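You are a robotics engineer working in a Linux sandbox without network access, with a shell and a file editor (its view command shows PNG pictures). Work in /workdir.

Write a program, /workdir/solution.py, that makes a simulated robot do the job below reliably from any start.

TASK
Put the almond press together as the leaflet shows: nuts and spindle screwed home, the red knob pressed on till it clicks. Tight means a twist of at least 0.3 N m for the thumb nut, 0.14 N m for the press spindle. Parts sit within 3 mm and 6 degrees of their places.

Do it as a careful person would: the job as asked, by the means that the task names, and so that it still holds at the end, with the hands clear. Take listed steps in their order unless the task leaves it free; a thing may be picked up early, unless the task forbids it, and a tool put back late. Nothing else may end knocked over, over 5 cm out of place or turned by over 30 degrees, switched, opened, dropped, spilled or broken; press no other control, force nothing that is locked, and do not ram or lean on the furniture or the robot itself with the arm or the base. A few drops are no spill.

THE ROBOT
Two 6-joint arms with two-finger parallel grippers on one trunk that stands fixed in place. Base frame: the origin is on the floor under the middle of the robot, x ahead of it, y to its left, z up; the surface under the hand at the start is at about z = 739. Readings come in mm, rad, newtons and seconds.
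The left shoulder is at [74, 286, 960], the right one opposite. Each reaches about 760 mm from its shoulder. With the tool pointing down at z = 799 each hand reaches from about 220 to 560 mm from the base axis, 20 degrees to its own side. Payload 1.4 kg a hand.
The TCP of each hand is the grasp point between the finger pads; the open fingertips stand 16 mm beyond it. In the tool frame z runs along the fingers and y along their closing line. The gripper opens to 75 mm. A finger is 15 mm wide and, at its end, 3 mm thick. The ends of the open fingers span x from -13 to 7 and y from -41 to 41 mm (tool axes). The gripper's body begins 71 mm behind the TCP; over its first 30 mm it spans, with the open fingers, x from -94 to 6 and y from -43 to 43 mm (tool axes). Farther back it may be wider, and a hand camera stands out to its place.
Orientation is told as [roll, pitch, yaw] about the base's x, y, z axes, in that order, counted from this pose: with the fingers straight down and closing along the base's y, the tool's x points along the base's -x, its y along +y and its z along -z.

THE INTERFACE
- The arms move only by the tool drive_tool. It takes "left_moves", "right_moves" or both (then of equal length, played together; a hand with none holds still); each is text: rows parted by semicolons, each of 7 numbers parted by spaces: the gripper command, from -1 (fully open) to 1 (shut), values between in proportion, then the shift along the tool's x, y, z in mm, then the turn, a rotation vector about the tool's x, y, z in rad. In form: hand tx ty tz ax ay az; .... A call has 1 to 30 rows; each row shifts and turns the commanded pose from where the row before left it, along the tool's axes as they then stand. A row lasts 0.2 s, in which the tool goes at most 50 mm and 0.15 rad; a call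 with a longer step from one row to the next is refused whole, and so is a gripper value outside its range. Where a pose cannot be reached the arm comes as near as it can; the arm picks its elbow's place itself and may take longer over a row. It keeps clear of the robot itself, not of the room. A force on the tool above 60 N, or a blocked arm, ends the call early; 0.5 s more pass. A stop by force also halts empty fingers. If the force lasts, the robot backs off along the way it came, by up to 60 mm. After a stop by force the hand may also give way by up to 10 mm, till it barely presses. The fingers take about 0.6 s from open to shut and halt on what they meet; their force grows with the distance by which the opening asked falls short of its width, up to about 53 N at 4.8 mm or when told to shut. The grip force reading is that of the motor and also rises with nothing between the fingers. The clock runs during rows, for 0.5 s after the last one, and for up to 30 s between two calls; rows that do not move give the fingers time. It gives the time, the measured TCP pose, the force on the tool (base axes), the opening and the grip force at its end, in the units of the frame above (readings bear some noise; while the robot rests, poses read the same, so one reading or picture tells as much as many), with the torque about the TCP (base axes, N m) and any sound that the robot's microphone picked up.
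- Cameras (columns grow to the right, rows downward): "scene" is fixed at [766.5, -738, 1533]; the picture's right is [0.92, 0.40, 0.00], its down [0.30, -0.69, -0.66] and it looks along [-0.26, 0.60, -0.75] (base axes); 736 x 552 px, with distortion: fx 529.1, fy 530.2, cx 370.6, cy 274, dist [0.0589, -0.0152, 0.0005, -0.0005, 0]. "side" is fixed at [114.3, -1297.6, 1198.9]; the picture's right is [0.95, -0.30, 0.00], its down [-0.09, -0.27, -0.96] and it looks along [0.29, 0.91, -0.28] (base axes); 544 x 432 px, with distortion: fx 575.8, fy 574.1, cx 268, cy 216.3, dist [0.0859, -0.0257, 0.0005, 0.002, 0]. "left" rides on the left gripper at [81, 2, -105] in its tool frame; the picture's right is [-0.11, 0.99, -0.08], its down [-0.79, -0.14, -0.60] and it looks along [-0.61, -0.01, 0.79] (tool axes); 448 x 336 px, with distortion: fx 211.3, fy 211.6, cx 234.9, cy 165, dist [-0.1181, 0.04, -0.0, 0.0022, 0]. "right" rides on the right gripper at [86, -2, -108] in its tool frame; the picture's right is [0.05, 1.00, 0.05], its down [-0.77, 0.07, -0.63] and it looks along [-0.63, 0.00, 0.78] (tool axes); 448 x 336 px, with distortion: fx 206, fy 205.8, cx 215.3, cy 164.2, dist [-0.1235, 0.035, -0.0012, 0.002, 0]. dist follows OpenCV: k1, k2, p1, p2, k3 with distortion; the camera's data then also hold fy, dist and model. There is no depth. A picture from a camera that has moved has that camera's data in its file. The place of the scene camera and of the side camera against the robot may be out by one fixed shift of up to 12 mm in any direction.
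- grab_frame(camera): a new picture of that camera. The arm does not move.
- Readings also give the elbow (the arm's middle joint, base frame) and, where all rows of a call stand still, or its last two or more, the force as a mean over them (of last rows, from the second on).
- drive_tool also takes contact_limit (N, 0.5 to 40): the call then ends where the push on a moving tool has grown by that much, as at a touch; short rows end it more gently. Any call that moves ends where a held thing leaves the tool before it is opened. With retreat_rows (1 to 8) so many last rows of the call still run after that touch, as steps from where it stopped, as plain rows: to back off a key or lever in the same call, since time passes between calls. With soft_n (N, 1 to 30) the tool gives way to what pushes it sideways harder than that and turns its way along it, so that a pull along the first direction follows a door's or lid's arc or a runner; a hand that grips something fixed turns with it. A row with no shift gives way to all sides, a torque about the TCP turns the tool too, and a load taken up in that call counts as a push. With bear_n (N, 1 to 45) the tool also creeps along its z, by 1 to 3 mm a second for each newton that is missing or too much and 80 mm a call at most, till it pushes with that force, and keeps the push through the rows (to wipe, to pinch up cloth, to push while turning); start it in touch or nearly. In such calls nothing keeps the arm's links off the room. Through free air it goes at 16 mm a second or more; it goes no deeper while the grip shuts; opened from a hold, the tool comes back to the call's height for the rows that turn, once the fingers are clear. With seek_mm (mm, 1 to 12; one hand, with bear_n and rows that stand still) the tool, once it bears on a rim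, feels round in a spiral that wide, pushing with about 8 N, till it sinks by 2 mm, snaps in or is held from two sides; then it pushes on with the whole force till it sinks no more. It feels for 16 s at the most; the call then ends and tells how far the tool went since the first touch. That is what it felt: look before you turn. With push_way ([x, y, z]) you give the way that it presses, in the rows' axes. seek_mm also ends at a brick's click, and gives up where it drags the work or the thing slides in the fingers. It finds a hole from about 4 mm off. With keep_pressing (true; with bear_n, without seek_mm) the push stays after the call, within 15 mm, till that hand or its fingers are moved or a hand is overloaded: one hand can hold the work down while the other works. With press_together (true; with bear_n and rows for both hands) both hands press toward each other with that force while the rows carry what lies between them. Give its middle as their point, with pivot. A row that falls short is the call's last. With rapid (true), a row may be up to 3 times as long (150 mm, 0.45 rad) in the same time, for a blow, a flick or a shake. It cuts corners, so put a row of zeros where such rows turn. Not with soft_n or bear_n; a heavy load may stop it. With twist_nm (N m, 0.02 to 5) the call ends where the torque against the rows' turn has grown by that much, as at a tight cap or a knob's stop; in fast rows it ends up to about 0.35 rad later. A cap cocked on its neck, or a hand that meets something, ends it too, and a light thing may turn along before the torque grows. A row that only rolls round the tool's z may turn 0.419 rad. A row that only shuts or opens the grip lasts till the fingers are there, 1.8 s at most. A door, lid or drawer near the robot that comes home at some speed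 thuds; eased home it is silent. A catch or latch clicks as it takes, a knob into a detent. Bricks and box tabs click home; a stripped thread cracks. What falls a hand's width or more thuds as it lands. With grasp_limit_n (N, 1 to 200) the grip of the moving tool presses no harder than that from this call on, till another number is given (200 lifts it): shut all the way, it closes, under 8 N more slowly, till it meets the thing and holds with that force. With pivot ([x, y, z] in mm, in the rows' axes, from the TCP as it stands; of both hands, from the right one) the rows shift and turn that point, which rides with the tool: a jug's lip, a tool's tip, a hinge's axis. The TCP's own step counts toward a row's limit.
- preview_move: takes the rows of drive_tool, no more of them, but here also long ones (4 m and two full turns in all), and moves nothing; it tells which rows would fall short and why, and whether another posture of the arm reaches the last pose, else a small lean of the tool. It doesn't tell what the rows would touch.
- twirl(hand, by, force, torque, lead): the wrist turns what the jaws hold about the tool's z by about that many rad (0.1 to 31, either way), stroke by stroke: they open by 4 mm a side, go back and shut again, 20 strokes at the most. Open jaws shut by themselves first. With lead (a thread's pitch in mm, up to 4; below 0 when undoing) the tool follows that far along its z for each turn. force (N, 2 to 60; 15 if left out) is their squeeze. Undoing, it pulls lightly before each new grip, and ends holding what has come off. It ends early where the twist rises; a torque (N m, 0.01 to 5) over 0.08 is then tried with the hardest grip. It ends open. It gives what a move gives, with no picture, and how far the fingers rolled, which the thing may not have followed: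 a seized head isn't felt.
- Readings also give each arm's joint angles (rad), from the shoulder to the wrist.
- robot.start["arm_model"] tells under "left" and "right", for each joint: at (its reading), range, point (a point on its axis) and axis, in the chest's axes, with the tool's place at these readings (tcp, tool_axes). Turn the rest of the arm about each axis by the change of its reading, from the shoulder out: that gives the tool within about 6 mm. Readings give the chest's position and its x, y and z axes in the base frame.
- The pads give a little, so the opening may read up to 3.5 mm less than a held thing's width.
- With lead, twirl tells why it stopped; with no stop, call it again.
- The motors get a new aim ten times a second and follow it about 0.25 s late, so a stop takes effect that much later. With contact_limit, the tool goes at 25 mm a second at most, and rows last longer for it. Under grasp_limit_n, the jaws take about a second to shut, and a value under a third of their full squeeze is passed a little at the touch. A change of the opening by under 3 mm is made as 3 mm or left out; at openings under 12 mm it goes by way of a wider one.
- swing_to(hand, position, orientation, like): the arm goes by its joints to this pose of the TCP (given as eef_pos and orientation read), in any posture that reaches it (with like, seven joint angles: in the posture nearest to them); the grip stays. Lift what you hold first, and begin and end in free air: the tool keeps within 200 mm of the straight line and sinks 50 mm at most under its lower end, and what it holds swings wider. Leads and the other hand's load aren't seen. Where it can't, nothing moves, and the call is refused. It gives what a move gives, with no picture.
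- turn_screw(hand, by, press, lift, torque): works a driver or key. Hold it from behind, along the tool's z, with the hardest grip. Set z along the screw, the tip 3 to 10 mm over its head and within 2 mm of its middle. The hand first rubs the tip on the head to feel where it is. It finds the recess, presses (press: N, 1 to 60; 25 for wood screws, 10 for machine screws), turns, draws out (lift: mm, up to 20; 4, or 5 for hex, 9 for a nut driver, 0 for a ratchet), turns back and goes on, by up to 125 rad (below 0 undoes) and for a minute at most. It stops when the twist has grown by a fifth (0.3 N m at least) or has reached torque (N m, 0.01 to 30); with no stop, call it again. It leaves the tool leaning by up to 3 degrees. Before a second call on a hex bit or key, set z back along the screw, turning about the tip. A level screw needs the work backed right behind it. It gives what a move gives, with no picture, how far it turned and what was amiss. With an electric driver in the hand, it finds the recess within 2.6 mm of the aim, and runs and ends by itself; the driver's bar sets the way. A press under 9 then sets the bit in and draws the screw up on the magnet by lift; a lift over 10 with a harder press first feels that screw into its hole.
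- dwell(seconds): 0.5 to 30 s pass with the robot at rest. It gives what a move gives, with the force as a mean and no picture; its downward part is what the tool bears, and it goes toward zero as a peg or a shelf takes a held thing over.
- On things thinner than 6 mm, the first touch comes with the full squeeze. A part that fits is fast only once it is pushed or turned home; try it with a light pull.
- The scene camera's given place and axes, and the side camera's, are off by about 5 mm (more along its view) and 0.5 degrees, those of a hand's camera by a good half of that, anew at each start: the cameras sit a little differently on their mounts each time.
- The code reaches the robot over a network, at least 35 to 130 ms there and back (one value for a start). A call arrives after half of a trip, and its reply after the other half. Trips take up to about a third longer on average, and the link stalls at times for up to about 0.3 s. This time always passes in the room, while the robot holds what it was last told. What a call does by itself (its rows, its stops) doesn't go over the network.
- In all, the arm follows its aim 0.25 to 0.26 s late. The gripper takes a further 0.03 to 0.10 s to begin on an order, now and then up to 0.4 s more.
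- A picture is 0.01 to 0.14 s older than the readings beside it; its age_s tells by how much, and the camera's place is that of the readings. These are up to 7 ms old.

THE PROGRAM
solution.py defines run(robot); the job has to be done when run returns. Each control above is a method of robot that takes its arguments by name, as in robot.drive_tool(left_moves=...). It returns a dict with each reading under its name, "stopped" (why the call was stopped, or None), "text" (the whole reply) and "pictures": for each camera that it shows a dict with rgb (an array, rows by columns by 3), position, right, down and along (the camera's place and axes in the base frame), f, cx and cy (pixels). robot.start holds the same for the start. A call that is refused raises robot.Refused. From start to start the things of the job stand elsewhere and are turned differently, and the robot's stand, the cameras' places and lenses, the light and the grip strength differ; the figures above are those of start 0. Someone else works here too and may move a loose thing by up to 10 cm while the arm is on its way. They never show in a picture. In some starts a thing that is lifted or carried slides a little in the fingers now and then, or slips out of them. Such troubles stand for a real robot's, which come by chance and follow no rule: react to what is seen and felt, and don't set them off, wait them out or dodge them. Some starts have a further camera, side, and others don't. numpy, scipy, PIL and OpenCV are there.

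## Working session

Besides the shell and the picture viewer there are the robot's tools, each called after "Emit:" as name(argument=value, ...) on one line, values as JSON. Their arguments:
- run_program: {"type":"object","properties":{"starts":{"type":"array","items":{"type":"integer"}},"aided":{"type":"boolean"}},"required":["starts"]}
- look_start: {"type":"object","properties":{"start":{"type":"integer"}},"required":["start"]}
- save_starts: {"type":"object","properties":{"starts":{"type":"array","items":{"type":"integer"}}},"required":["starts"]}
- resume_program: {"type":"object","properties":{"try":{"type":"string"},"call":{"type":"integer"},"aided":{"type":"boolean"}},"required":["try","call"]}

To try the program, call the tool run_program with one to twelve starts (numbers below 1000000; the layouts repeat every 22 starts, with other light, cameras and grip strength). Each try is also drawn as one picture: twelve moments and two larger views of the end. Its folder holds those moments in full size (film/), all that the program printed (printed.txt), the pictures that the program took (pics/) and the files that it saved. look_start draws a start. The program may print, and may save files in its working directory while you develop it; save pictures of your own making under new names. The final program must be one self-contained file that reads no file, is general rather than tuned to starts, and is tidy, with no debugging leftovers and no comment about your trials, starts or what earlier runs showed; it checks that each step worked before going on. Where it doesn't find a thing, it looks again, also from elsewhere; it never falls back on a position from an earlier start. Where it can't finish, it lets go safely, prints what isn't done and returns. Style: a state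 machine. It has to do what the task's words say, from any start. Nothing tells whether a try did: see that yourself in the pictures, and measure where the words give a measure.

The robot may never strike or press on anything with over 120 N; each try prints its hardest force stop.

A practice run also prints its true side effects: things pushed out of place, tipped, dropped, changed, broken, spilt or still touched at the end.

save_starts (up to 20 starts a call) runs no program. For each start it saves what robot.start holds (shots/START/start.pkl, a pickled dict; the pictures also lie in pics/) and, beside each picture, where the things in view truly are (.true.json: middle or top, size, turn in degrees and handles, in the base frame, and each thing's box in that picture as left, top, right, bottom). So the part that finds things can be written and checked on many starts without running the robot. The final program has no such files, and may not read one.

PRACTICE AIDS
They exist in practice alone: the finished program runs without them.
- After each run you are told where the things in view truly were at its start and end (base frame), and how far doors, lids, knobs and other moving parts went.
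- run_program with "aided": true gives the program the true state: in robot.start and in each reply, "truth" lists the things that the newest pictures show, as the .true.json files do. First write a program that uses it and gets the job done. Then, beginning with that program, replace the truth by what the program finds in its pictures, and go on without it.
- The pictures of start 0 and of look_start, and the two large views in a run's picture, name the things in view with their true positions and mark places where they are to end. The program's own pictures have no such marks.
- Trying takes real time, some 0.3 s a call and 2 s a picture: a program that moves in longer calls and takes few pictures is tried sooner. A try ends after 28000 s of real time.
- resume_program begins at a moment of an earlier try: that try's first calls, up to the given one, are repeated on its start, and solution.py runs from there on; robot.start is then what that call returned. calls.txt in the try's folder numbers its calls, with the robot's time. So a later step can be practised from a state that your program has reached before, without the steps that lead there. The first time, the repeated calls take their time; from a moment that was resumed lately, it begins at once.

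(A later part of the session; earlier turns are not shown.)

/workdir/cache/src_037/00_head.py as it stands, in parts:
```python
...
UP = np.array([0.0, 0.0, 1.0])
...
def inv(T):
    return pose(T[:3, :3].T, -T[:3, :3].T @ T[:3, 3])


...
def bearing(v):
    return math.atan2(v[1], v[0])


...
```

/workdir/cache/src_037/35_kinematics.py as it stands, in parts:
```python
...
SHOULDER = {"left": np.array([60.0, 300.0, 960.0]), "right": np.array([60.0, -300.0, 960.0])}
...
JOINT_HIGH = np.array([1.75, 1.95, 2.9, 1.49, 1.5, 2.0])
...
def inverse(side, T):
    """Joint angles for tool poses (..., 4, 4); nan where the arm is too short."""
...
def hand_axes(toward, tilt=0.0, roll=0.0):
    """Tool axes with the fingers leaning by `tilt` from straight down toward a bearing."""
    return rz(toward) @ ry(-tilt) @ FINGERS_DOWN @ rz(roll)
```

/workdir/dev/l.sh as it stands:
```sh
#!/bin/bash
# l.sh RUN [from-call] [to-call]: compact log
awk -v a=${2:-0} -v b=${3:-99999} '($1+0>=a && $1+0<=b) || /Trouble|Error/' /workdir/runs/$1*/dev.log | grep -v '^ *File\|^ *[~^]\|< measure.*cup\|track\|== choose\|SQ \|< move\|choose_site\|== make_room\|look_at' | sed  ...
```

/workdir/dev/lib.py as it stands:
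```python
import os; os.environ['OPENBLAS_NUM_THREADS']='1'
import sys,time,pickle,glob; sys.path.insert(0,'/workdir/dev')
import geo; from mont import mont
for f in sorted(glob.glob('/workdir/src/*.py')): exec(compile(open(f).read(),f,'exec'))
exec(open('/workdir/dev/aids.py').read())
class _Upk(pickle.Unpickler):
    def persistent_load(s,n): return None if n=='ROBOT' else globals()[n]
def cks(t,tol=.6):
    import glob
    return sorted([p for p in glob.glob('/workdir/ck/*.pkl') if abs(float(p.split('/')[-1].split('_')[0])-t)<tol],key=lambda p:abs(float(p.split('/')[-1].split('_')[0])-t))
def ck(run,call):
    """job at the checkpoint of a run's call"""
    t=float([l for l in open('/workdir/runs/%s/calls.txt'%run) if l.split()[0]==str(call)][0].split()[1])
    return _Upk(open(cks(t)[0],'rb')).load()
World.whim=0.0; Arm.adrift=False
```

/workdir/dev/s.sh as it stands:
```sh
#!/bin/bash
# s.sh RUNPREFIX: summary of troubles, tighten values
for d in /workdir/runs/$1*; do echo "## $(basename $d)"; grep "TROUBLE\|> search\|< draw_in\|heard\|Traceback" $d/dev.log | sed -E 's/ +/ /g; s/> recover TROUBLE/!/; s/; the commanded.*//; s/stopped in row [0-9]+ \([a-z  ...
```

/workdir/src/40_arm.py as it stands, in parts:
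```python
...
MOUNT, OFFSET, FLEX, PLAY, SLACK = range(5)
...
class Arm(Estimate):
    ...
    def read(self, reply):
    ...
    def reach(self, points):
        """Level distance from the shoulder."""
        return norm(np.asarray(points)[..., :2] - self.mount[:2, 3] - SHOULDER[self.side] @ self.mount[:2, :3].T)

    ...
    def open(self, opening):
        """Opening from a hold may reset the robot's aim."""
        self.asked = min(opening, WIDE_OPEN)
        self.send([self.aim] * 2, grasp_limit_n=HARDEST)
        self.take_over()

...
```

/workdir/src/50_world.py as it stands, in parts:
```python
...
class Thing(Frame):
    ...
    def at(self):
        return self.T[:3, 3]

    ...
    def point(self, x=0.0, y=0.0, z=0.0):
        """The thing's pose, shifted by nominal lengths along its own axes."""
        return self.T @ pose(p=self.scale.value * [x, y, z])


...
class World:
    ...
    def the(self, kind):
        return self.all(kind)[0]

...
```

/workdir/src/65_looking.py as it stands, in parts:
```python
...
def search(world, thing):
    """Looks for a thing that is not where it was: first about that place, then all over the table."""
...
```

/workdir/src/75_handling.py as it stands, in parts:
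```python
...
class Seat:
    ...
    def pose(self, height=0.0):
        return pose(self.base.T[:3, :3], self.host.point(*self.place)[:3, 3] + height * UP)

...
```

Emit:
run_program(starts=[186,187,188,189,190,191,192,193,194,195,196,197], aided=true)

```text
start 186: the program ran to its end; ended at 2568 s after 1378 calls; force stops 0; side effects: none; picture: runs/055_start186/film.png
truly, at the start (base frame, mm): press base middle [500.0, 118.0, 846.0], turned -100.0 degrees; catch cup middle [325.0, 264.0, 764.0], turned 45.0 degrees; cup strainer middle [375.0, -239.0, 758.0], turned 44.0 degrees; drip pan middle [455.0, 328.0, 757.0], turned 174.0 degrees; sieve plate middle [316.0, 605.0, 756.0], turned 13.0 degrees; pulp basket middle [479.0, 557.0, 775.0], turned -84.0 degrees; press ram middle [600.0, 364.0, 779.0], turned -97.0 degrees; thrust cap middle [330.0, -283.0, 753.0], turned -172.0 degrees; press yoke middle [486.0, -29.0, 756.0], turned 174.0 degrees; spacer tube middle [516.0, -143.0, 801.0], turned 49.0 degrees; spacer tube middle [494.0, -202.0, 801.0], turned 106.0 degrees; press spindle middle [594.0, -224.0, 757.0], turned -164.0 degrees; press knob middle [632.0, -300.0, 754.0], turned -3.0 degrees; thumb nut middle [284.0, 382.0, 754.0], turned 166.0 degrees; thumb nut middle [328.0, -111.0, 754.0], turned -40.0 degrees; spindle holder middle [494.0, -202.0, 760.0], turned -110.0 degrees
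truly, at the end (base frame, mm): press base middle [377.0, 174.0, 846.0], turned -107.0 degrees; catch cup middle [320.0, 191.0, 785.0], turned 58.0 degrees; cup strainer middle [320.0, 191.0, 801.0], turned 62.0 degrees; drip pan middle [389.0, 169.0, 830.0], turned -107.0 degrees; sieve plate middle [408.0, 162.0, 832.0], turned -54.0 degrees; pulp basket middle [408.0, 163.0, 855.0], turned 173.0 degrees; press ram middle [408.0, 163.0, 859.0], turned -127.0 degrees; thrust cap middle [408.0, 164.0, 890.0], turned 180.0 degrees; press yoke middle [408.0, 164.0, 929.0], turned 73.0 degrees; spacer tube middle [386.0, 91.0, 868.0], turned 75.0 degrees; spacer tube middle [432.0, 235.0, 868.0], turned 139.0 degrees; press spindle middle [408.0, 164.0, 940.0], turned -26.0 degrees; press knob middle [408.0, 164.0, 977.0], turned 30.0 degrees; thumb nut middle [386.0, 92.0, 940.0], turned 111.0 degrees; thumb nut middle [431.0, 235.0, 940.0], turned -51.0 degrees; spindle holder middle [493.0, -202.0, 760.0], turned -109.0 degrees

start 187: the program ran to its end; ended at 1931 s after 1017 calls; force stops 0; side effects: none; picture: runs/055_start187/film.png
truly, at the start (base frame, mm): press base middle [486.0, -118.0, 846.0], turned -83.0 degrees; catch cup middle [330.0, -133.0, 767.0], turned -158.0 degrees; cup strainer middle [658.0, -458.0, 761.0], turned 29.0 degrees; drip pan middle [540.0, 177.0, 760.0], turned 140.0 degrees; sieve plate middle [355.0, -475.0, 758.0], turned -16.0 degrees; pulp basket middle [544.0, 371.0, 777.0], turned 176.0 degrees; press ram middle [713.0, -124.0, 780.0], turned -141.0 degrees; thrust cap middle [467.0, -463.0, 755.0], turned 152.0 degrees; press yoke middle [558.0, -400.0, 758.0], turned -89.0 degrees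; spacer tube middle [710.0, -221.0, 802.0], turned -51.0 degrees; spacer tube middle [698.0, -280.0, 802.0], turned -171.0 degrees; press spindle middle [412.0, -403.0, 759.0], turned 178.0 degrees; press knob middle [349.0, 209.0, 756.0], turned 74.0 degrees; thumb nut middle [430.0, 11.0, 757.0], turned -27.0 degrees; thumb nut middle [321.0, -279.0, 757.0], turned -20.0 degrees
truly, at the end (base frame, mm): press base middle [370.0, -142.0, 846.0], turned -79.0 degrees; catch cup middle [312.0, -154.0, 787.0], turned -167.0 degrees; cup strainer middle [313.0, -153.0, 802.0], turned 90.0 degrees; drip pan middle [384.0, -139.0, 830.0], turned -78.0 degrees; sieve plate middle [402.0, -135.0, 832.0], turned 58.0 degrees; pulp basket middle [402.0, -135.0, 855.0], turned 107.0 degrees; press ram middle [401.0, -135.0, 859.0], turned -119.0 degrees; thrust cap middle [402.0, -135.0, 889.0], turned -157.0 degrees; press yoke middle [402.0, -136.0, 927.0], turned 101.0 degrees; spacer tube middle [417.0, -207.0, 868.0], turned -54.0 degrees; spacer tube middle [388.0, -63.0, 868.0], turned -138.0 degrees; press spindle middle [402.0, -136.0, 937.0], turned 157.0 degrees; press knob middle [402.0, -136.0, 974.0], turned 35.0 degrees; thumb nut middle [416.0, -207.0, 938.0], turned 125.0 degrees; thumb nut middle [388.0, -64.0, 938.0], turned -26.0 degrees

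start 188: the program ran to its end; ended at 2220 s after 1105 calls; force stops 0; side effects: none; picture: runs/055_start188/film.png
truly, at the start (base frame, mm): press base middle [478.0, 155.0, 841.0], turned -89.0 degrees; catch cup middle [535.0, 572.0, 760.0], turned -179.0 degrees; cup strainer middle [321.0, 157.0, 754.0], turned 180.0 degrees; drip pan middle [353.0, 306.0, 753.0], turned 84.0 degrees; sieve plate middle [657.0, 48.0, 752.0], turned 85.0 degrees; pulp basket middle [596.0, 470.0, 770.0], turned -153.0 degrees; press ram middle [529.0, 404.0, 774.0], turned 80.0 degrees; thrust cap middle [438.0, -314.0, 748.0], turned -44.0 degrees; press yoke middle [429.0, -161.0, 752.0], turned -11.0 degrees; spacer tube middle [585.0, -60.0, 796.0], turned -38.0 degrees; spacer tube middle [596.0, -121.0, 796.0], turned -88.0 degrees; press spindle middle [716.0, -62.0, 752.0], turned 142.0 degrees; press knob middle [338.0, 489.0, 749.0], turned 167.0 degrees; thumb nut middle [400.0, -74.0, 750.0], turned -26.0 degrees; thumb nut middle [306.0, 75.0, 750.0], turned 145.0 degrees; spindle holder middle [596.0, -121.0, 756.0], turned -80.0 degrees
truly, at the end (base frame, mm): press base middle [363.0, 248.0, 841.0], turned -107.0 degrees; catch cup middle [306.0, 265.0, 781.0], turned 115.0 degrees; cup strainer middle [307.0, 265.0, 796.0], turned -180.0 degrees; drip pan middle [376.0, 244.0, 825.0], turned -106.0 degrees; sieve plate middle [395.0, 239.0, 827.0], turned 99.0 degrees; pulp basket middle [394.0, 240.0, 850.0], turned -140.0 degrees; press ram middle [394.0, 239.0, 854.0], turned 63.0 degrees; thrust cap middle [394.0, 238.0, 885.0], turned 20.0 degrees; press yoke middle [395.0, 239.0, 923.0], turned 73.0 degrees; spacer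 tube middle [374.0, 168.0, 863.0], turned -11.0 degrees; spacer tube middle [417.0, 309.0, 863.0], turned -65.0 degrees; press spindle middle [395.0, 239.0, 934.0], turned 3.0 degrees; press knob middle [395.0, 239.0, 970.0], turned 121.0 degrees; thumb nut middle [416.0, 310.0, 934.0], turned -161.0 degrees; thumb nut middle [373.0, 167.0, 934.0], turned -19.0 degrees

start 189: the program ran to its end; ended at 2415 s after 1205 calls; force stops 0; side effects: none; picture: runs/055_start189/film.png
truly, at the start (base frame, mm): press base middle [516.0, 257.0, 841.0], turned 8.0 degrees; catch cup middle [258.0, 151.0, 759.0], turned 2.0 degrees; cup strainer middle [165.0, 466.0, 753.0], turned -96.0 degrees; drip pan middle [503.0, 455.0, 752.0], turned -122.0 degrees; sieve plate middle [516.0, -200.0, 750.0], turned -147.0 degrees; pulp basket middle [292.0, 511.0, 769.0], turned -119.0 degrees; press ram middle [283.0, 334.0, 773.0], turned 155.0 degrees; thrust cap middle [306.0, 249.0, 747.0], turned 7.0 degrees; press yoke middle [378.0, 118.0, 750.0], turned -92.0 degrees; spacer tube middle [627.0, 14.0, 796.0], turned -58.0 degrees; spacer tube middle [613.0, -47.0, 796.0], turned 98.0 degrees; press spindle middle [481.0, -103.0, 751.0], turned -78.0 degrees; press knob middle [389.0, 667.0, 748.0], turned 100.0 degrees; thumb nut middle [292.0, 93.0, 748.0], turned -61.0 degrees; thumb nut middle [307.0, -24.0, 748.0], turned 70.0 degrees; spindle holder middle [613.0, -47.0, 755.0], turned -104.0 degrees
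truly, at the end (base frame, mm): press base middle [335.0, 157.0, 841.0], turned -25.0 degrees; catch cup middle [309.0, 102.0, 780.0], turned 7.0 degrees; cup strainer middle [310.0, 101.0, 796.0], turned 139.0 degrees; drip pan middle [341.0, 170.0, 825.0], turned -26.0 degrees; sieve plate middle [349.0, 187.0, 827.0], turned -102.0 degrees; pulp basket middle [349.0, 188.0, 851.0], turned 136.0 degrees; press ram middle [348.0, 188.0, 855.0], turned 50.0 degrees; thrust cap middle [348.0, 188.0, 886.0], turned 42.0 degrees; press yoke middle [348.0, 188.0, 925.0], turned -25.0 degrees; spacer tube middle [418.0, 156.0, 864.0], turned -37.0 degrees; spacer tube middle [280.0, 220.0, 864.0], turned 134.0 degrees; press spindle middle [348.0, 188.0, 936.0], turned -86.0 degrees; press knob middle [348.0, 188.0, 974.0], turned 25.0 degrees; thumb nut middle [418.0, 156.0, 937.0], turned 73.0 degrees; thumb nut middle [280.0, 220.0, 937.0], turned -109.0 degrees

start 190: the program ran to its end; ended at 2547 s after 1322 calls; force stops 0; side effects: none; picture: runs/055_start190/film.png
truly, at the start (base frame, mm): press base middle [534.0, 154.0, 848.0], turned -102.0 degrees; catch cup middle [344.0, 265.0, 764.0], turned -4.0 degrees; cup strainer middle [406.0, 390.0, 758.0], turned -103.0 degrees; drip pan middle [512.0, 359.0, 757.0], turned -89.0 degrees; sieve plate middle [490.0, -233.0, 756.0], turned 52.0 degrees; pulp basket middle [434.0, 591.0, 775.0], turned 82.0 degrees; press ram middle [629.0, 406.0, 779.0], turned 148.0 degrees; thrust cap middle [402.0, -8.0, 752.0], turned -139.0 degrees; press yoke middle [511.0, -77.0, 756.0], turned 95.0 degrees; spacer tube middle [622.0, -52.0, 802.0], turned -106.0 degrees; spacer tube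 middle [607.0, -115.0, 802.0], turned 110.0 degrees; press spindle middle [678.0, 34.0, 757.0], turned 71.0 degrees; press knob middle [480.0, 452.0, 753.0], turned 101.0 degrees; thumb nut middle [514.0, -340.0, 754.0], turned 142.0 degrees; thumb nut middle [318.0, -318.0, 754.0], turned -13.0 degrees
truly, at the end (base frame, mm): press base middle [384.0, 217.0, 848.0], turned -105.0 degrees; catch cup middle [324.0, 234.0, 786.0], turned -10.0 degrees; cup strainer middle [324.0, 234.0, 802.0], turned -158.0 degrees; drip pan middle [398.0, 213.0, 831.0], turned -106.0 degrees; sieve plate middle [417.0, 208.0, 834.0], turned 55.0 degrees; pulp basket middle [417.0, 208.0, 858.0], turned -15.0 degrees; press ram middle [417.0, 209.0, 862.0], turned 124.0 degrees; thrust cap middle [417.0, 209.0, 893.0], turned -115.0 degrees; press yoke middle [418.0, 209.0, 934.0], turned 75.0 degrees; spacer tube middle [438.0, 282.0, 871.0], turned -72.0 degrees; spacer tube middle [397.0, 133.0, 871.0], turned 150.0 degrees; press spindle middle [418.0, 209.0, 945.0], turned 159.0 degrees; press knob middle [417.0, 209.0, 984.0], turned 66.0 degrees; thumb nut middle [397.0, 134.0, 946.0], turned 43.0 degrees; thumb nut middle [438.0, 282.0, 946.0], turned -93.0 degrees
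Not fitted: knob. Last trouble: the left arm does not reach there.

start 191: the program ran to its end; ended at 2482 s after 1273 calls; force stops 0; side effects: none; picture: runs/055_start191/film.png
truly, at the start (base frame, mm): press base middle [516.0, 100.0, 846.0], turned -53.0 degrees; catch cup middle [314.0, 319.0, 763.0], turned 91.0 degrees; cup strainer middle [593.0, 370.0, 757.0], turned 109.0 degrees; drip pan middle [455.0, 300.0, 756.0], turned -106.0 degrees; sieve plate middle [415.0, 653.0, 754.0], turned -51.0 degrees; pulp basket middle [342.0, 448.0, 773.0], turned -12.0 degrees; press ram middle [577.0, 533.0, 777.0], turned -74.0 degrees; thrust cap middle [303.0, 58.0, 751.0], turned -60.0 degrees; press yoke middle [727.0, -104.0, 754.0], turned -66.0 degrees; spacer tube middle [476.0, -86.0, 800.0], turned -79.0 degrees; spacer tube middle [524.0, -128.0, 800.0], turned 97.0 degrees; press spindle middle [391.0, -116.0, 755.0], turned 152.0 degrees; press knob middle [313.0, -215.0, 752.0], turned -78.0 degrees; thumb nut middle [345.0, 182.0, 752.0], turned 92.0 degrees; thumb nut middle [335.0, 261.0, 752.0], turned -54.0 degrees; spindle holder middle [524.0, -128.0, 759.0], turned -41.0 degrees
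truly, at the end (base frame, mm): press base middle [398.0, 238.0, 846.0], turned -98.0 degrees; catch cup middle [338.0, 246.0, 784.0], turned 113.0 degrees; cup strainer middle [338.0, 246.0, 800.0], turned 80.0 degrees; drip pan middle [412.0, 235.0, 829.0], turned -98.0 degrees; sieve plate middle [431.0, 232.0, 832.0], turned -99.0 degrees; pulp basket middle [432.0, 232.0, 856.0], turned -86.0 degrees; press ram middle [432.0, 233.0, 859.0], turned -105.0 degrees; thrust cap middle [431.0, 233.0, 891.0], turned -8.0 degrees; press yoke middle [432.0, 233.0, 931.0], turned -98.0 degrees; spacer tube middle [422.0, 157.0, 869.0], turned -55.0 degrees; spacer tube middle [443.0, 308.0, 869.0], turned 141.0 degrees; press spindle middle [432.0, 233.0, 942.0], turned 26.0 degrees; press knob middle [432.0, 233.0, 980.0], turned -16.0 degrees; thumb nut middle [443.0, 309.0, 942.0], turned 142.0 degrees; thumb nut middle [421.0, 157.0, 942.0], turned -51.0 degrees

start 192: the program ran to its end; ended at 2276 s after 1210 calls; force stops 0; side effects: none; picture: runs/055_start192/film.png
truly, at the start (base frame, mm): press base middle [533.0, -104.0, 843.0], turned -76.0 degrees; catch cup middle [338.0, -214.0, 762.0], turned -146.0 degrees; cup strainer middle [701.0, -493.0, 756.0], turned -57.0 degrees; drip pan middle [591.0, 132.0, 755.0], turned 168.0 degrees; sieve plate middle [429.0, -581.0, 754.0], turned 39.0 degrees; pulp basket middle [502.0, 282.0, 773.0], turned 153.0 degrees; press ram middle [340.0, -86.0, 776.0], turned -36.0 degrees; thrust cap middle [531.0, -548.0, 751.0], turned -59.0 degrees; press yoke middle [424.0, -329.0, 754.0], turned 144.0 degrees; spacer tube middle [548.0, -358.0, 799.0], turned 128.0 degrees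; spacer tube middle [564.0, -418.0, 799.0], turned 51.0 degrees; press spindle middle [619.0, -269.0, 755.0], turned 46.0 degrees; press knob middle [301.0, 236.0, 752.0], turned -40.0 degrees; thumb nut middle [487.0, -503.0, 752.0], turned 7.0 degrees; thumb nut middle [387.0, 18.0, 752.0], turned 125.0 degrees; spindle holder middle [564.0, -418.0, 758.0], turned -75.0 degrees
truly, at the end (base frame, mm): press base middle [368.0, -154.0, 843.0], turned -75.0 degrees; catch cup middle [309.0, -170.0, 783.0], turned -120.0 degrees; cup strainer middle [310.0, -170.0, 798.0], turned 42.0 degrees; drip pan middle [381.0, -151.0, 826.0], turned -75.0 degrees; sieve plate middle [399.0, -145.0, 829.0], turned 104.0 degrees; pulp basket middle [399.0, -146.0, 852.0], turned 86.0 degrees; press ram middle [400.0, -145.0, 856.0], turned -30.0 degrees; thrust cap middle [400.0, -145.0, 886.0], turned -4.0 degrees; press yoke middle [400.0, -145.0, 924.0], turned -75.0 degrees; spacer tube middle [381.0, -74.0, 865.0], turned 167.0 degrees; spacer tube middle [420.0, -217.0, 865.0], turned 82.0 degrees; press spindle middle [400.0, -145.0, 935.0], turned 106.0 degrees; press knob middle [400.0, -145.0, 972.0], turned -125.0 degrees; thumb nut middle [381.0, -74.0, 936.0], turned -154.0 degrees; thumb nut middle [420.0, -216.0, 936.0], turned -141.0 degrees; spindle holder middle [564.0, -417.0, 758.0], turned -75.0 degrees

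start 193: the program ran to its end; ended at 3040 s after 1707 calls; force stops 0; side effects: none; picture: runs/055_start193/film.png
truly, at the start (base frame, mm): press base middle [516.0, 206.0, 843.0], turned -53.0 degrees; catch cup middle [302.0, 232.0, 758.0], turned 150.0 degrees; cup strainer middle [351.0, -60.0, 752.0], turned -147.0 degrees; drip pan middle [413.0, 437.0, 751.0], turned -82.0 degrees; sieve plate middle [514.0, 685.0, 750.0], turned -159.0 degrees; pulp basket middle [369.0, 591.0, 769.0], turned -61.0 degrees; press ram middle [583.0, 453.0, 773.0], turned 42.0 degrees; thrust cap middle [257.0, 451.0, 746.0], turned -14.0 degrees; press yoke middle [738.0, -28.0, 750.0], turned -69.0 degrees; spacer tube middle [569.0, -33.0, 797.0], turned -84.0 degrees; spacer tube middle [586.0, -95.0, 797.0], turned -34.0 degrees; press spindle middle [414.0, -136.0, 751.0], turned 78.0 degrees; press knob middle [514.0, -305.0, 747.0], turned 3.0 degrees; thumb nut middle [346.0, 295.0, 748.0], turned -144.0 degrees; thumb nut middle [407.0, -25.0, 748.0], turned -60.0 degrees
truly, at the end (base frame, mm): press base middle [372.0, 303.0, 843.0], turned -81.0 degrees; catch cup middle [309.0, 295.0, 780.0], turned 106.0 degrees; cup strainer middle [310.0, 295.0, 796.0], turned -138.0 degrees; drip pan middle [386.0, 306.0, 826.0], turned -83.0 degrees; sieve plate middle [405.0, 309.0, 828.0], turned 129.0 degrees; pulp basket middle [405.0, 309.0, 853.0], turned -128.0 degrees; press ram middle [404.0, 309.0, 857.0], turned 20.0 degrees; thrust cap middle [405.0, 309.0, 888.0], turned -96.0 degrees; press yoke middle [407.0, 308.0, 929.0], turned -81.0 degrees; spacer tube middle [419.0, 232.0, 866.0], turned -65.0 degrees; spacer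 tube middle [395.0, 385.0, 866.0], turned -1.0 degrees; press spindle middle [407.0, 308.0, 940.0], turned 179.0 degrees; press knob middle [407.0, 308.0, 978.0], turned 81.0 degrees; thumb nut middle [418.0, 232.0, 941.0], turned 73.0 degrees; thumb nut middle [394.0, 385.0, 941.0], turned -130.0 degrees

start 194: the program ran to its end; ended at 1938 s after 998 calls; force stops 0; side effects: none; picture: runs/055_start194/film.png
truly, at the start (base frame, mm): press base middle [392.0, -71.0, 831.0], turned -172.0 degrees; catch cup middle [240.0, 127.0, 751.0], turned 77.0 degrees; cup strainer middle [234.0, -32.0, 745.0], turned 32.0 degrees; drip pan middle [572.0, 56.0, 744.0], turned -169.0 degrees; sieve plate middle [314.0, 350.0, 743.0], turned -144.0 degrees; pulp basket middle [345.0, -304.0, 761.0], turned 71.0 degrees; press ram middle [489.0, 181.0, 765.0], turned 21.0 degrees; thrust cap middle [527.0, -553.0, 740.0], turned 36.0 degrees; press yoke middle [414.0, -475.0, 743.0], turned 95.0 degrees; spacer tube middle [637.0, -384.0, 787.0], turned -27.0 degrees; spacer tube middle [631.0, -444.0, 787.0], turned 8.0 degrees; press spindle middle [354.0, -523.0, 744.0], turned -159.0 degrees; press knob middle [506.0, -321.0, 741.0], turned 103.0 degrees; thumb nut middle [477.0, -201.0, 741.0], turned 69.0 degrees; thumb nut middle [431.0, -604.0, 741.0], turned -147.0 degrees; spindle holder middle [631.0, -444.0, 747.0], turned -96.0 degrees
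truly, at the end (base frame, mm): press base middle [297.0, -66.0, 831.0], turned -151.0 degrees; catch cup middle [269.0, -15.0, 772.0], turned -175.0 degrees; cup strainer middle [270.0, -16.0, 787.0], turned -123.0 degrees; drip pan middle [303.0, -78.0, 815.0], turned -151.0 degrees; sieve plate middle [312.0, -94.0, 817.0], turned 105.0 degrees; pulp basket middle [312.0, -94.0, 840.0], turned 146.0 degrees; press ram middle [311.0, -95.0, 844.0], turned -21.0 degrees; thrust cap middle [312.0, -95.0, 874.0], turned 45.0 degrees; press yoke middle [313.0, -95.0, 912.0], turned -151.0 degrees; spacer tube middle [249.0, -130.0, 853.0], turned 16.0 degrees; spacer tube middle [377.0, -60.0, 853.0], turned 53.0 degrees; press spindle middle [313.0, -95.0, 922.0], turned 131.0 degrees; press knob middle [313.0, -95.0, 958.0], turned 143.0 degrees; thumb nut middle [377.0, -60.0, 923.0], turned -47.0 degrees; thumb nut middle [249.0, -130.0, 923.0], turned 147.0 degrees

start 195: the program did not end by itself; ended at 155 s after 70 calls; force stops 0; side effects: none; picture: runs/055_start195/film.png
truly, at the start (base frame, mm): press base middle [554.0, 201.0, 842.0], turned -152.0 degrees; catch cup middle [220.0, 524.0, 762.0], turned 169.0 degrees; cup strainer middle [366.0, -254.0, 757.0], turned -105.0 degrees; drip pan middle [479.0, 436.0, 756.0], turned 145.0 degrees; sieve plate middle [352.0, 518.0, 754.0], turned -66.0 degrees; pulp basket middle [460.0, 658.0, 772.0], turned -73.0 degrees; press ram middle [382.0, 366.0, 776.0], turned 111.0 degrees; thrust cap middle [333.0, -65.0, 751.0], turned 154.0 degrees; press yoke middle [348.0, 64.0, 754.0], turned 117.0 degrees; spacer tube middle [543.0, 7.0, 798.0], turned -178.0 degrees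; spacer tube middle [537.0, -53.0, 798.0], turned 19.0 degrees; press spindle middle [733.0, 29.0, 755.0], turned 59.0 degrees; press knob middle [348.0, 675.0, 752.0], turned -131.0 degrees; thumb nut middle [489.0, -294.0, 752.0], turned -127.0 degrees; thumb nut middle [395.0, -106.0, 752.0], turned -123.0 degrees; spindle holder middle [537.0, -53.0, 758.0], turned -96.0 degrees
truly, at the end (base frame, mm): press base middle [554.0, 201.0, 842.0], turned -152.0 degrees; catch cup middle [220.0, 524.0, 762.0], turned 169.0 degrees; cup strainer middle [366.0, -254.0, 757.0], turned -105.0 degrees; drip pan middle [526.0, 563.0, 756.0], turned 138.0 degrees; sieve plate middle [356.0, 520.0, 754.0], turned -60.0 degrees; pulp basket middle [460.0, 658.0, 772.0], turned -73.0 degrees; press ram middle [382.0, 366.0, 776.0], turned 111.0 degrees; thrust cap middle [333.0, -65.0, 751.0], turned 154.0 degrees; press yoke middle [348.0, 64.0, 754.0], turned 117.0 degrees; spacer tube middle [543.0, 7.0, 798.0], turned -178.0 degrees; spacer tube middle [537.0, -53.0, 798.0], turned 19.0 degrees; press spindle middle [733.0, 29.0, 755.0], turned 59.0 degrees; press knob middle [348.0, 675.0, 752.0], turned -131.0 degrees; thumb nut middle [489.0, -294.0, 752.0], turned -127.0 degrees; thumb nut middle [395.0, -106.0, 752.0], turned -123.0 degrees; almond press leaflet middle [734.0, 548.0, 872.0], turned -76.0 degrees

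start 196: the program ran to its end; ended at 1929 s after 998 calls; force stops 0; side effects: none; picture: runs/055_start196/film.png
truly, at the start (base frame, mm): press base middle [391.0, -140.0, 829.0], turned 2.0 degrees; catch cup middle [378.0, 227.0, 751.0], turned 126.0 degrees; cup strainer middle [517.0, -554.0, 745.0], turned 97.0 degrees; drip pan middle [438.0, 92.0, 744.0], turned -63.0 degrees; sieve plate middle [419.0, -420.0, 743.0], turned -142.0 degrees; pulp basket middle [526.0, 237.0, 761.0], turned 18.0 degrees; press ram middle [658.0, -56.0, 764.0], turned 45.0 degrees; thrust cap middle [648.0, -134.0, 739.0], turned -72.0 degrees; press yoke middle [506.0, -395.0, 743.0], turned -71.0 degrees; spacer tube middle [577.0, -356.0, 786.0], turned -81.0 degrees; spacer tube middle [615.0, -402.0, 786.0], turned -26.0 degrees; press spindle middle [419.0, -314.0, 743.0], turned -113.0 degrees; press knob middle [280.0, 342.0, 740.0], turned 125.0 degrees; thumb nut middle [568.0, -262.0, 741.0], turned 50.0 degrees; thumb nut middle [265.0, 203.0, 741.0], turned 84.0 degrees
truly, at the end (base frame, mm): press base middle [357.0, -113.0, 829.0], turned 1.0 degrees; catch cup middle [357.0, -172.0, 771.0], turned 46.0 degrees; cup strainer middle [357.0, -171.0, 786.0], turned -152.0 degrees; drip pan middle [355.0, -99.0, 813.0], turned 1.0 degrees; sieve plate middle [355.0, -81.0, 816.0], turned -51.0 degrees; pulp basket middle [355.0, -81.0, 838.0], turned -3.0 degrees; press ram middle [356.0, -82.0, 842.0], turned 86.0 degrees; thrust cap middle [356.0, -82.0, 872.0], turned -51.0 degrees; press yoke middle [357.0, -81.0, 909.0], turned 1.0 degrees; spacer tube middle [429.0, -79.0, 851.0], turned -39.0 degrees; spacer tube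 middle [284.0, -82.0, 851.0], turned 46.0 degrees; press spindle middle [357.0, -81.0, 919.0], turned -174.0 degrees; press knob middle [357.0, -81.0, 955.0], turned 5.0 degrees; thumb nut middle [284.0, -82.0, 920.0], turned 163.0 degrees; thumb nut middle [428.0, -79.0, 920.0], turned 115.0 degrees

start 197: the program ran to its end; ended at 1918 s after 1016 calls; force stops 0; side effects: none; picture: runs/055_start197/film.png
truly, at the start (base frame, mm): press base middle [425.0, -205.0, 836.0], turned 88.0 degrees; catch cup middle [276.0, -222.0, 752.0], turned -51.0 degrees; cup strainer middle [305.0, -622.0, 746.0], turned 78.0 degrees; drip pan middle [592.0, 107.0, 745.0], turned 17.0 degrees; sieve plate middle [372.0, -513.0, 743.0], turned -85.0 degrees; pulp basket middle [518.0, -16.0, 763.0], turned 7.0 degrees; press ram middle [325.0, 219.0, 767.0], turned 167.0 degrees; thrust cap middle [438.0, -378.0, 740.0], turned -116.0 degrees; press yoke middle [478.0, -555.0, 743.0], turned 76.0 degrees; spacer tube middle [583.0, -439.0, 790.0], turned 29.0 degrees; spacer tube middle [563.0, -500.0, 790.0], turned -146.0 degrees; press spindle middle [623.0, -218.0, 744.0], turned -152.0 degrees; press knob middle [449.0, 199.0, 741.0], turned -135.0 degrees; thumb nut middle [297.0, 31.0, 741.0], turned 97.0 degrees; thumb nut middle [489.0, -759.0, 741.0], turned -34.0 degrees; spindle holder middle [563.0, -500.0, 748.0], turned -108.0 degrees
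truly, at the end (base frame, mm): press base middle [424.0, -206.0, 836.0], turned 87.0 degrees; catch cup middle [487.0, -208.0, 774.0], turned -104.0 degrees; cup strainer middle [488.0, -208.0, 790.0], turned 138.0 degrees; drip pan middle [409.0, -205.0, 819.0], turned 86.0 degrees; sieve plate middle [388.0, -205.0, 821.0], turned -38.0 degrees; pulp basket middle [388.0, -204.0, 846.0], turned 53.0 degrees; press ram middle [389.0, -205.0, 850.0], turned 84.0 degrees; thrust cap middle [389.0, -204.0, 881.0], turned -79.0 degrees; press yoke middle [390.0, -203.0, 921.0], turned -93.0 degrees; spacer tube middle [386.0, -280.0, 859.0], turned 44.0 degrees; spacer tube middle [394.0, -127.0, 859.0], turned -87.0 degrees; press spindle middle [390.0, -203.0, 932.0], turned -48.0 degrees; press knob middle [390.0, -203.0, 970.0], turned -168.0 degrees; thumb nut middle [394.0, -127.0, 933.0], turned -144.0 degrees; thumb nut middle [386.0, -281.0, 933.0], turned 161.0 degrees
```

```bash
cd /workdir; tail -8 runs/055_start195/dev.log | cut -c1-200; tail -5 runs/055_start195/printed.txt | cut -c1-300; tail -3 runs/055_start195/calls.txt; grep -n "press knob\|TROUBLE" runs/055_start190/dev.log | cut -c1-120 | head -12; free -m; df -h /workdir /tmp | cat; dmesg 2>/dev/null | tail -3
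```

```text
  63   141 > search sieve
  67   150  < look_at (True, 'dist 404')
  69   155  < look_at (True, 'dist 405')
  70   155  < weed missing ['sieve'] wrong []
  70   155  < weed missing [] wrong []
  70   155 < search sieve at [349. 528. 744.] lean 0.0 | relerr [-3.4  1.2 -0.3] tilt 0 yaw -60.0/-0
  70   155 == make_room sieve (ck 69) cpu 41
  70   155 < choose_site (array([350., 400.]), ['sieve', 'ram'])
68 150.2 s grab_frame
69 154.7 s drive_tool
70 154.7 s grab_frame
507: 830  1654 > recover TROUBLE the jaws shut to 24.6 mm, not to 14
605:1035  2044 == press knob (ck 1032) cpu 147
607:1038  2053 > recover TROUBLE the left arm does not reach there
613:1049  2068 == press knob (ck 1046) cpu 148
615:1050  2075 > recover TROUBLE the left arm does not reach there
621:1062  2091 == press knob (ck 1059) cpu 149
623:1064  2100 > recover TROUBLE the left arm does not reach there
629:1076  2115 == press knob (ck 1073) cpu 150
631:1077  2122 > recover TROUBLE the left arm does not reach there
637:1088  2136 == press knob (ck 1085) cpu 151
639:1089  2143 > recover TROUBLE the left arm does not reach there
645:1100  2157 == press knob (ck 1097) cpu 151
               total        used        free      shared  buff/cache   available
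Mem:            3983         395        3516          13         338        3588
Swap:              0           0           0
Filesystem      Size  Used Avail Use% Mounted on
/dev/vda        252G   29G   54G  35% /
/dev/vda        252G   29G   54G  35% /
```

```bash
cd /workdir && dev/s.sh 055 12 | cut -c1-620
```

```text
## 055_start186
185 ! the right arm does not reach there|193 ! the pan cannot be set down as it is held|602 > search nut|659 ! the yoke cannot be set down as it is held|912 ! the left arm stopped: the held thing left the tool|917 > search nut|962 [drive_tool] heard: thud|976 > search nut|1165 ! the right arm stopped: the held thing left the tool|1170 > search spindle|1363 [drive_tool] heard: snap|
T 0.55 left 0.8; T 0.53 left 1.0; T 0.35 left 0.0; pecks: cup:1 strainer:1 pan:1 sieve:1 basket:1 ram:1 cap:1 cap:7 tube:1 tube:1 yoke:1 nut:1 nut:2 nut:1 spindle:1 knob:1
## 055_start187
209 ! the pan has come up out of its seat|242 > search sieve|1003 [drive_tool] heard: snap|
T 0.58 left 0.3; T 0.51 left 0.7; T 0.34 left -0.9; pecks: cup:1 strainer:1 pan:2 pan:1 sieve:1 basket:1 ram:1 cap:1 tube:1 tube:1 yoke:1 nut:1 nut:1 spindle:1 knob:1
## 055_start188
39 > search strainer|886 > search spindle|893 < draw_in want [ 707.7 -113.8]|903 > search spindle|910 < draw_in want [ 706.1 -121. ]|1090 [drive_tool] heard: snap|
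T 0.56 left 1.4; T 0.53 left 0.5; T 0.30 left -0.4; pecks: cup:1 strainer:1 pan:1 sieve:1 basket:1 ram:2 cap:1 tube:1 tube:1 yoke:1 nut:1 nut:1 spindle:3 knob:1
## 055_start189
82 > search yoke|142 ! the left arm stopped: the held thing left the tool|148 > search base|175 ! the left arm stopped: the held thing left the tool|182 > search base|265 ! no clear way for the left arm|434 > search ram|1190 [drive_tool] heard: snap|
T 0.50 left -0.0; T 0.51 left -0.0; T 0.48 left -0.6; pecks: cup:1 strainer:1 pan:3 pan:1 sieve:1 basket:1 ram:2 cap:1 tube:1 tube:2 yoke:1 nut:1 nut:1 spindle:1 knob:1
## 055_start190
130 > search spindle|830 ! the jaws shut to 24.6 mm, not to 14|835 > search spindle|1038 ! the left arm does not reach there|
T 0.55 left 0.2; T 0.58 left 0.8; T 0.13 left -0.8; T 0.83 left -0.9; pecks: cup:1 strainer:1 pan:1 sieve:2 basket:1 ram:1 cap:2 tube:1 tube:2 yoke:1 nut:1 nut:1 spindle:1 knob:1
## 055_start191
39 > search cup|84 ! the left arm stopped: the held thing left the tool|89 > search nut|156 ! the left arm stopped: the held thing left the tool|161 > search base|575 > search yoke|582 < draw_in want [643.1 -35.7]|1258 [drive_tool] heard: snap|
T 0.23 left 0.5; T 0.55 left 0.6; T 0.08 left -0.3; T 0.53 left -0.3; T 0.36 left -0.8; pecks: cup:1 strainer:1 pan:1 sieve:1 basket:1 ram:1 cap:1 tube:1 tube:1 yoke:1 nut:1 nut:1 spindle:1 knob:1
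## 055_start192
829 ! the nut does not go in|995 ! the right arm stopped: the held thing left the tool|1000 > search spindle|1196 [drive_tool] heard: snap|
T 0.56 left 0.7; T 0.52 left 1.1; T 0.31 left -0.9; pecks: cup:1 strainer:1 pan:1 sieve:1 basket:1 ram:1 cap:1 tube:1 tube:1 yoke:1 nut:1 nut:12 nut:1 spindle:1 knob:1
## 055_start193
81 ! the left arm stopped: the held thing left the tool|86 > search nut|135 ! the right arm stopped: out of reach|140 > search base|208 ! the right arm stopped: the held thing left the tool|213 > search cup|790 > search yoke|797 < draw_in want [668. 32.7]|805 > search yoke|812 < draw_in want [611.4 73.7]|1490 > search spindle|1692 [drive_tool] heard: snap|
T 0.52 left 0.4; T 0.07 left -0.8; T 0.06 left -1.4; T 0.08 left -2.0; T 0.08 left -2.8; T 0.06 left -3.6; T 0.10 left -4.2; T 0.32 left -4.6; T 0.58 left -5.0; T 0.34 left -1.7; pecks: cup:1 strainer:1 pan:1 sieve:1 basket:1 ram:6 cap:2 cap:9 tube:1 tube:1 yoke:1 nut:1 nut:2 spindle:1 knob:1
## 055_start194
327 ! the right arm stopped: the held thing left the tool|332 > search cap|984 [drive_tool] heard: snap|
T 0.53 left 1.3; T 0.52 left 1.5; T 0.12 left -0.1; T 0.37 left 0.1; pecks: cup:1 strainer:1 pan:1 sieve:1 basket:1 ram:1 cap:1 tube:1 tube:1 yoke:1 nut:1 nut:1 spindle:1 knob:1
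## 055_start195
58 ! the left arm stopped: the held thing left the tool|63 > search sieve|
pecks: :0
## 055_start196
984 [drive_tool] heard: snap|
T 0.54 left 0.8; T 0.55 left 1.4; T 0.31 left 0.8; pecks: cup:5 strainer:1 pan:1 sieve:1 basket:2 ram:1 cap:1 tube:1 tube:1 yoke:1 nut:1 nut:1 spindle:1 knob:1
## 055_start197
47 ! no clear way for the right arm|832 > search spindle|1002 [drive_tool] heard: snap|
T 0.57 left -0.3; T 0.53 left -0.3; T 0.42 left -1.4; pecks: cup:1 strainer:1 pan:1 sieve:1 basket:1 ram:1 cap:1 tube:1 tube:1 yoke:1 nut:1 nut:1 spindle:1 knob:1
```

```bash
cd /workdir && sed -n 1,72p src/20_picture.py; grep -n "slopes\|\.sheen\|\.glare\|\.rgb" src/*.py | grep -v "^src/20_picture.py:[1-6]\?[0-9]:" | cut -c1-170
```

```text
# ---------------------------------------------------------------- pictures

# Log colours are compared as lightness, redness and yellowness; hue counts more than shade.
OPPONENT = np.array([[0.33, 0.34, 0.33], [2.0, -2.0, 0.0], [1.0, 1.0, -2.0]], np.float32)
# Roughly how each stuff differs from a plain table top, in those terms.
TONES = np.array([
    [0.0, 0.0, 0.0], [-0.15, 0.3, 0.55], [0.05, 0.2, 1.2], [0.0, -0.1, -0.25], [-0.6, -0.85, -0.1],
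    [-0.5, 1.6, 0.7], [-0.9, -0.07, -0.2], [0.0, -0.03, -0.1], [-0.3, 0.05, 0.1], [-0.7, -0.08, -0.3],
    [0.7, 0.0, 0.0]])


class Picture:
    """One camera picture with its lens."""

    def __init__(self, camera, data):
        self.camera = camera
        self.rgb = cv2.GaussianBlur(np.asarray(data["rgb"], np.float32), (0, 0), 0.6) + 12
        self.size = np.array(self.rgb.shape[1::-1])
        self.focus = np.array([data["f"], data.get("fy", data["f"])])
        self.centre = np.array([data["cx"], data["cy"]])
        self.lens = np.array(data.get("dist", np.zeros(5)), float)
        axes = np.array([data["right"], data["down"], data["along"]], float).T
        self.told = pose(Rotation.from_matrix(axes).as_matrix(), data["position"])
        self.slope_cache = {}

    def project(self, points):
        """Pixels of points given in the camera's axes."""
        x, y = np.clip(points[..., :2] / np.maximum(points[..., 2:], 1.0), -3, 3).T
        k1, k2, p1, p2, k3 = self.lens
        r2 = x * x + y * y
        radial = 1 + r2 * (k1 + r2 * (k2 + r2 * k3))
        radial = np.where((r2 < 3) & (points[..., 2].T > 1), radial, 1e3)
        u = x * radial + 2 * p1 * x * y + p2 * (r2 + 2 * x * x)
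        v = y * radial + 2 * p2 * x * y + p1 * (r2 + 2 * y * y)
        return np.array([u, v]).T * self.focus + self.centre

    def rays(self, pixels):
        flat = (np.asarray(pixels, float).reshape(-1, 1, 2) - self.centre) / self.focus
        xy = cv2.undistortPoints(flat, np.eye(3), self.lens).reshape(-1, 2)
        return unit(np.column_stack([xy, np.ones(len(xy))]))

    def within(self, pixels, border=0):
        return ((pixels >= border) & (pixels <= self.size - 1 - border)).all(-1)

    def sample(self, pixels):
        return cv2.remap(self.rgb, pixels.astype(np.float32), None, cv2.INTER_LINEAR,
                         borderMode=cv2.BORDER_REPLICATE)

    def sheen(self):
        """The same view, with lightness standing for glints and for lack of tint. Polished steel stands out in it."""
        twin, tones = copy.copy(self), np.log(self.rgb) @ OPPONENT.T
        light, tint = tones[..., 0].copy(), cv2.GaussianBlur(tones @ np.float32([0, 1.1, 2.7]), (0, 0), 0.5)
        usual = cv2.medianBlur(np.uint8(np.clip(50 + 50 * tint, 0, 255)), 81) / np.float32(50) - 1
        glints = cv2.GaussianBlur(abs(light - cv2.GaussianBlur(light, (0, 0), 1.3)), (0, 0), 1.1)
        sheen = np.clip(usual - tint, -0.1, 1.0) + 0.7 * glints / (glints + 0.03)
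        twin.rgb, twin.slope_cache = np.dstack([np.exp(sheen)] * 3), {}
        return twin

    def glare(self):
        """Which pixels lie near a broad patch that is far brighter than most of the picture."""
        bright = np.uint8(self.rgb[..., 1] > 1.25 * np.percentile(self.rgb[..., 1], 70))
        return cv2.dilate(cv2.medianBlur(bright, 9), None, iterations=9) > 0

    def slopes(self, blur):
        """Per pixel, the colour step of an edge across the columns and across the rows."""
        if blur not in self.slope_cache:
            tone = cv2.GaussianBlur(np.log(self.rgb) @ OPPONENT.T, (0, 0), blur)
            gain = math.hypot(blur, 1.2) * 2.5 / 8
            self.slope_cache[blur] = np.concatenate(
                [cv2.Sobel(tone, -1, *way, scale=gain) for way in ((1, 0), (0, 1))], axis=2)
src/20_picture.py:82:            self.picture, body = picture.sheen, Body(SPINDLE_CORE, body.T, body.scale)
src/20_picture.py:110:            self.signed &= ~picture.glare[tuple(self.pixels.astype(int).T[::-1])]
src/20_picture.py:136:        slopes = self.picture.slopes(blur)
src/20_picture.py:139:        step = np.einsum("tnc,nc->tn", slopes[v, u], weights)
src/20_picture.py:147:        slopes = self.picture.slopes(1.0)[v, u].reshape(9, -1, 2, 3)
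src/20_picture.py:148:        across, along = (np.einsum("tnic,ni->tnc", slopes, way)
src/60_finding.py:35:        tones = np.log(self.picture.rgb) @ OPPONENT.T
src/60_finding.py:36:        self.busy = cv2.GaussianBlur(norm(self.picture.slopes(1.0)[..., ::3]), (0, 0), 1.5)
src/60_finding.py:64:            return np.minimum(np.log(self.picture.sheen.rgb[..., 0]), 1)
src/60_finding.py:89:        slopes = np.array(np.gradient(blurred[1:] / (blurred[0] + 1e-3), axis=(1, 2))) * ndimage.binary_erosion(seen)
src/60_finding.py:103:            slope_u, slope_v = norm(np.einsum("dcxy,de->exyc", slopes, rz(yaw)[:2, :2]))
```

```bash
cd /workdir && sed -n 72,74p src/20_picture.py; cat > /tmp/t.py <<'E'
exec(open('/workdir/dev/lib.py').read())
import re
np.set_printoptions(precision=3)
for f in sorted(glob.glob('runs/05[15]*/dev.log')):
    m=re.search(r'== press knob \(ck (\d+)',open(f).read())
    if not m: continue
    job,n,truth=ck(f.split('/')[1],int(m[1])); w=job.world; thing=w.the('knob')
    arm=min(w.arms.values(), key=lambda arm: arm.reach(thing.at))
    def q(h,tilt):
        R = hand_axes(bearing(thing.at - SHOULDER[arm.side]), tilt)
        return (inverse(arm.side,inv(arm.mount)@pose(R, thing.point(z=15)[:3, 3] + h * UP - R @ [6, 0, 15]))-arm.value[OFFSET])[3]
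    print(f.split('/')[1],arm.reach(thing.at).round(),thing.at[2].round(),np.array([q(15,.17),q(4,.17),q(-3,.17),q(15,.25)]),JOINT_HIGH[3])
E
python3 /tmp/t.py; dev/l.sh 055_start190 1030 1052; grep -A14 "== press knob" runs/055_start191/dev.log | cut -c1-150
```

```text
                [cv2.Sobel(tone, -1, *way, scale=gain) for way in ((1, 0), (0, 1))], axis=2)
        return self.slope_cache[blur]

051_start171 360.0 970.0 [1.409 1.36  1.33  1.294] 1.49
051_start175 349.0 963.0 [1.358 1.312 1.283 1.25 ] 1.49
051_start177 321.0 970.0 [1.318 1.273 1.244 1.221] 1.49
051_start178 354.0 958.0 [1.346 1.299 1.27  1.236] 1.49
051_start179 381.0 965.0 [1.385 1.334 1.303 1.259] 1.49
055_start186 380.0 972.0 [1.44  1.389 1.357 1.314] 1.49
055_start187 374.0 966.0 [1.381 1.331 1.3   1.26 ] 1.49
055_start188 336.0 961.0 [1.304 1.258 1.229 1.201] 1.49
055_start189 381.0 974.0 [1.501 1.447 1.415 1.372] 1.49
055_start190 381.0 974.0 [1.502 1.448 1.416 1.372] 1.49
055_start191 376.0 973.0 [1.425 1.374 1.342 1.301] 1.49
055_start192 381.0 962.0 [1.43  1.38  1.349 1.305] 1.49
055_start193 353.0 971.0 [1.4   1.352 1.322 1.289] 1.49
055_start194 324.0 954.0 [1.252 1.208 1.18  1.155] 1.49
055_start196 355.0 949.0 [1.24  1.195 1.166 1.132] 1.49
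055_start197 349.0 964.0 [1.363 1.316 1.287 1.255] 1.49
1032 2044 == check knob (ck 1032) 
1035 2044 < inspect (True, np.True_, 'miss', array([-0.1, 0.1, 0.4, -0.1, -0.9, -0. ]), 'knob lean 0.9 | relerr [1. 0.2 0.8] tilt 0')
1035 2044 == press knob (ck 1032) 
1038 2053 == recover knob (ck 1038) 
1038 2053 > recover TROUBLE the left arm does not reach there
1042 2056 == check knob (ck 1042) 
1049 2068 < inspect (True, np.True_, 'miss', array([-0.1, 0.2, 0.2, -0. , -0.2, 0.1]), 'knob lean 0.2 | relerr [1.1 0.3 0.6] tilt 0')
1049 2068 == press knob (ck 1046) 
1050 2075 == recover knob (ck 1050) 
1050 2075 > recover TROUBLE the left arm does not reach there
1243  2435 == press knob (ck 1240) cpu 170
1250  2449  < measure base 0.98 cup 0.93 strainer 0.84 pan 0.83 sieve 0.92 basket 0.68 ram 0.88 cap 0.93 tube 1.00 yoke 0.94 nut 0.91 spindle 0.83 kno
1252  2454  < move [-1.4 -0.8  0.2 -0.1  0.2  0.1]
1258  2466  [drive_tool] heard: snap
1260  2469 < press_on (True, 'true [972.0, 987.0] yaw -16.0 tilt 0 base [398.0, 238.0] -98.0')
1260  2469 == tick_off knob (ck 1260) cpu 171
1260  2469 == stand_back  (ck 1260) cpu 171
1273  2482 END
1273  2482 cup at [332. 247. 767.] lean 0.3 | relerr [-0.2  0.4 -0.5] tilt 0 yaw 113.0/21 seat off [ 0.8 -0.3 -0.3] [766.0, 803.0]
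1273  2482 strainer at [332. 247. 789.] lean 1.0 | relerr [ 0.   0.5 -0.2] tilt 0 yaw 80.0/-28 seat off [0.4 0.1 0.4] [787.0, 813.0]
1273  2482 pan at [425. 234. 820.] lean 0.4 | relerr [-0.7  0.7  0.6] tilt 0 yaw -98.0/-98 seat off [-0.7 -0.3  0.8] [818.0, 841.0]
1273  2482 sieve at [424. 234. 827.] lean 0.9 | relerr [-0.9  1.   2.8] tilt 0 yaw -99.0/-48 seat off [-1.  -0.1  2.1] [821.0, 842.0]
1273  2482 basket at [425. 231. 827.] lean 1.9 | relerr [-0.3 -0.3 -1.8] tilt 0 yaw -86.0/-71 seat off [ 0.2 -2.3 -1.3] [826.0, 885.0]
1273  2482 ram at [426. 233. 829.] lean 1.7 | relerr [-1.3 -0.4  1.4] tilt 0 yaw -105.0/-27 seat off [0.1 1.7 1.9] [826.0, 893.0]
1273  2482 cap at [425. 233. 885.] lean 1.6 | relerr [-0.  -0.3 -1.3] tilt 0 yaw -8.0/51 seat off [ 0.9 -0.2 -2.4] [884.0, 898.0]
```

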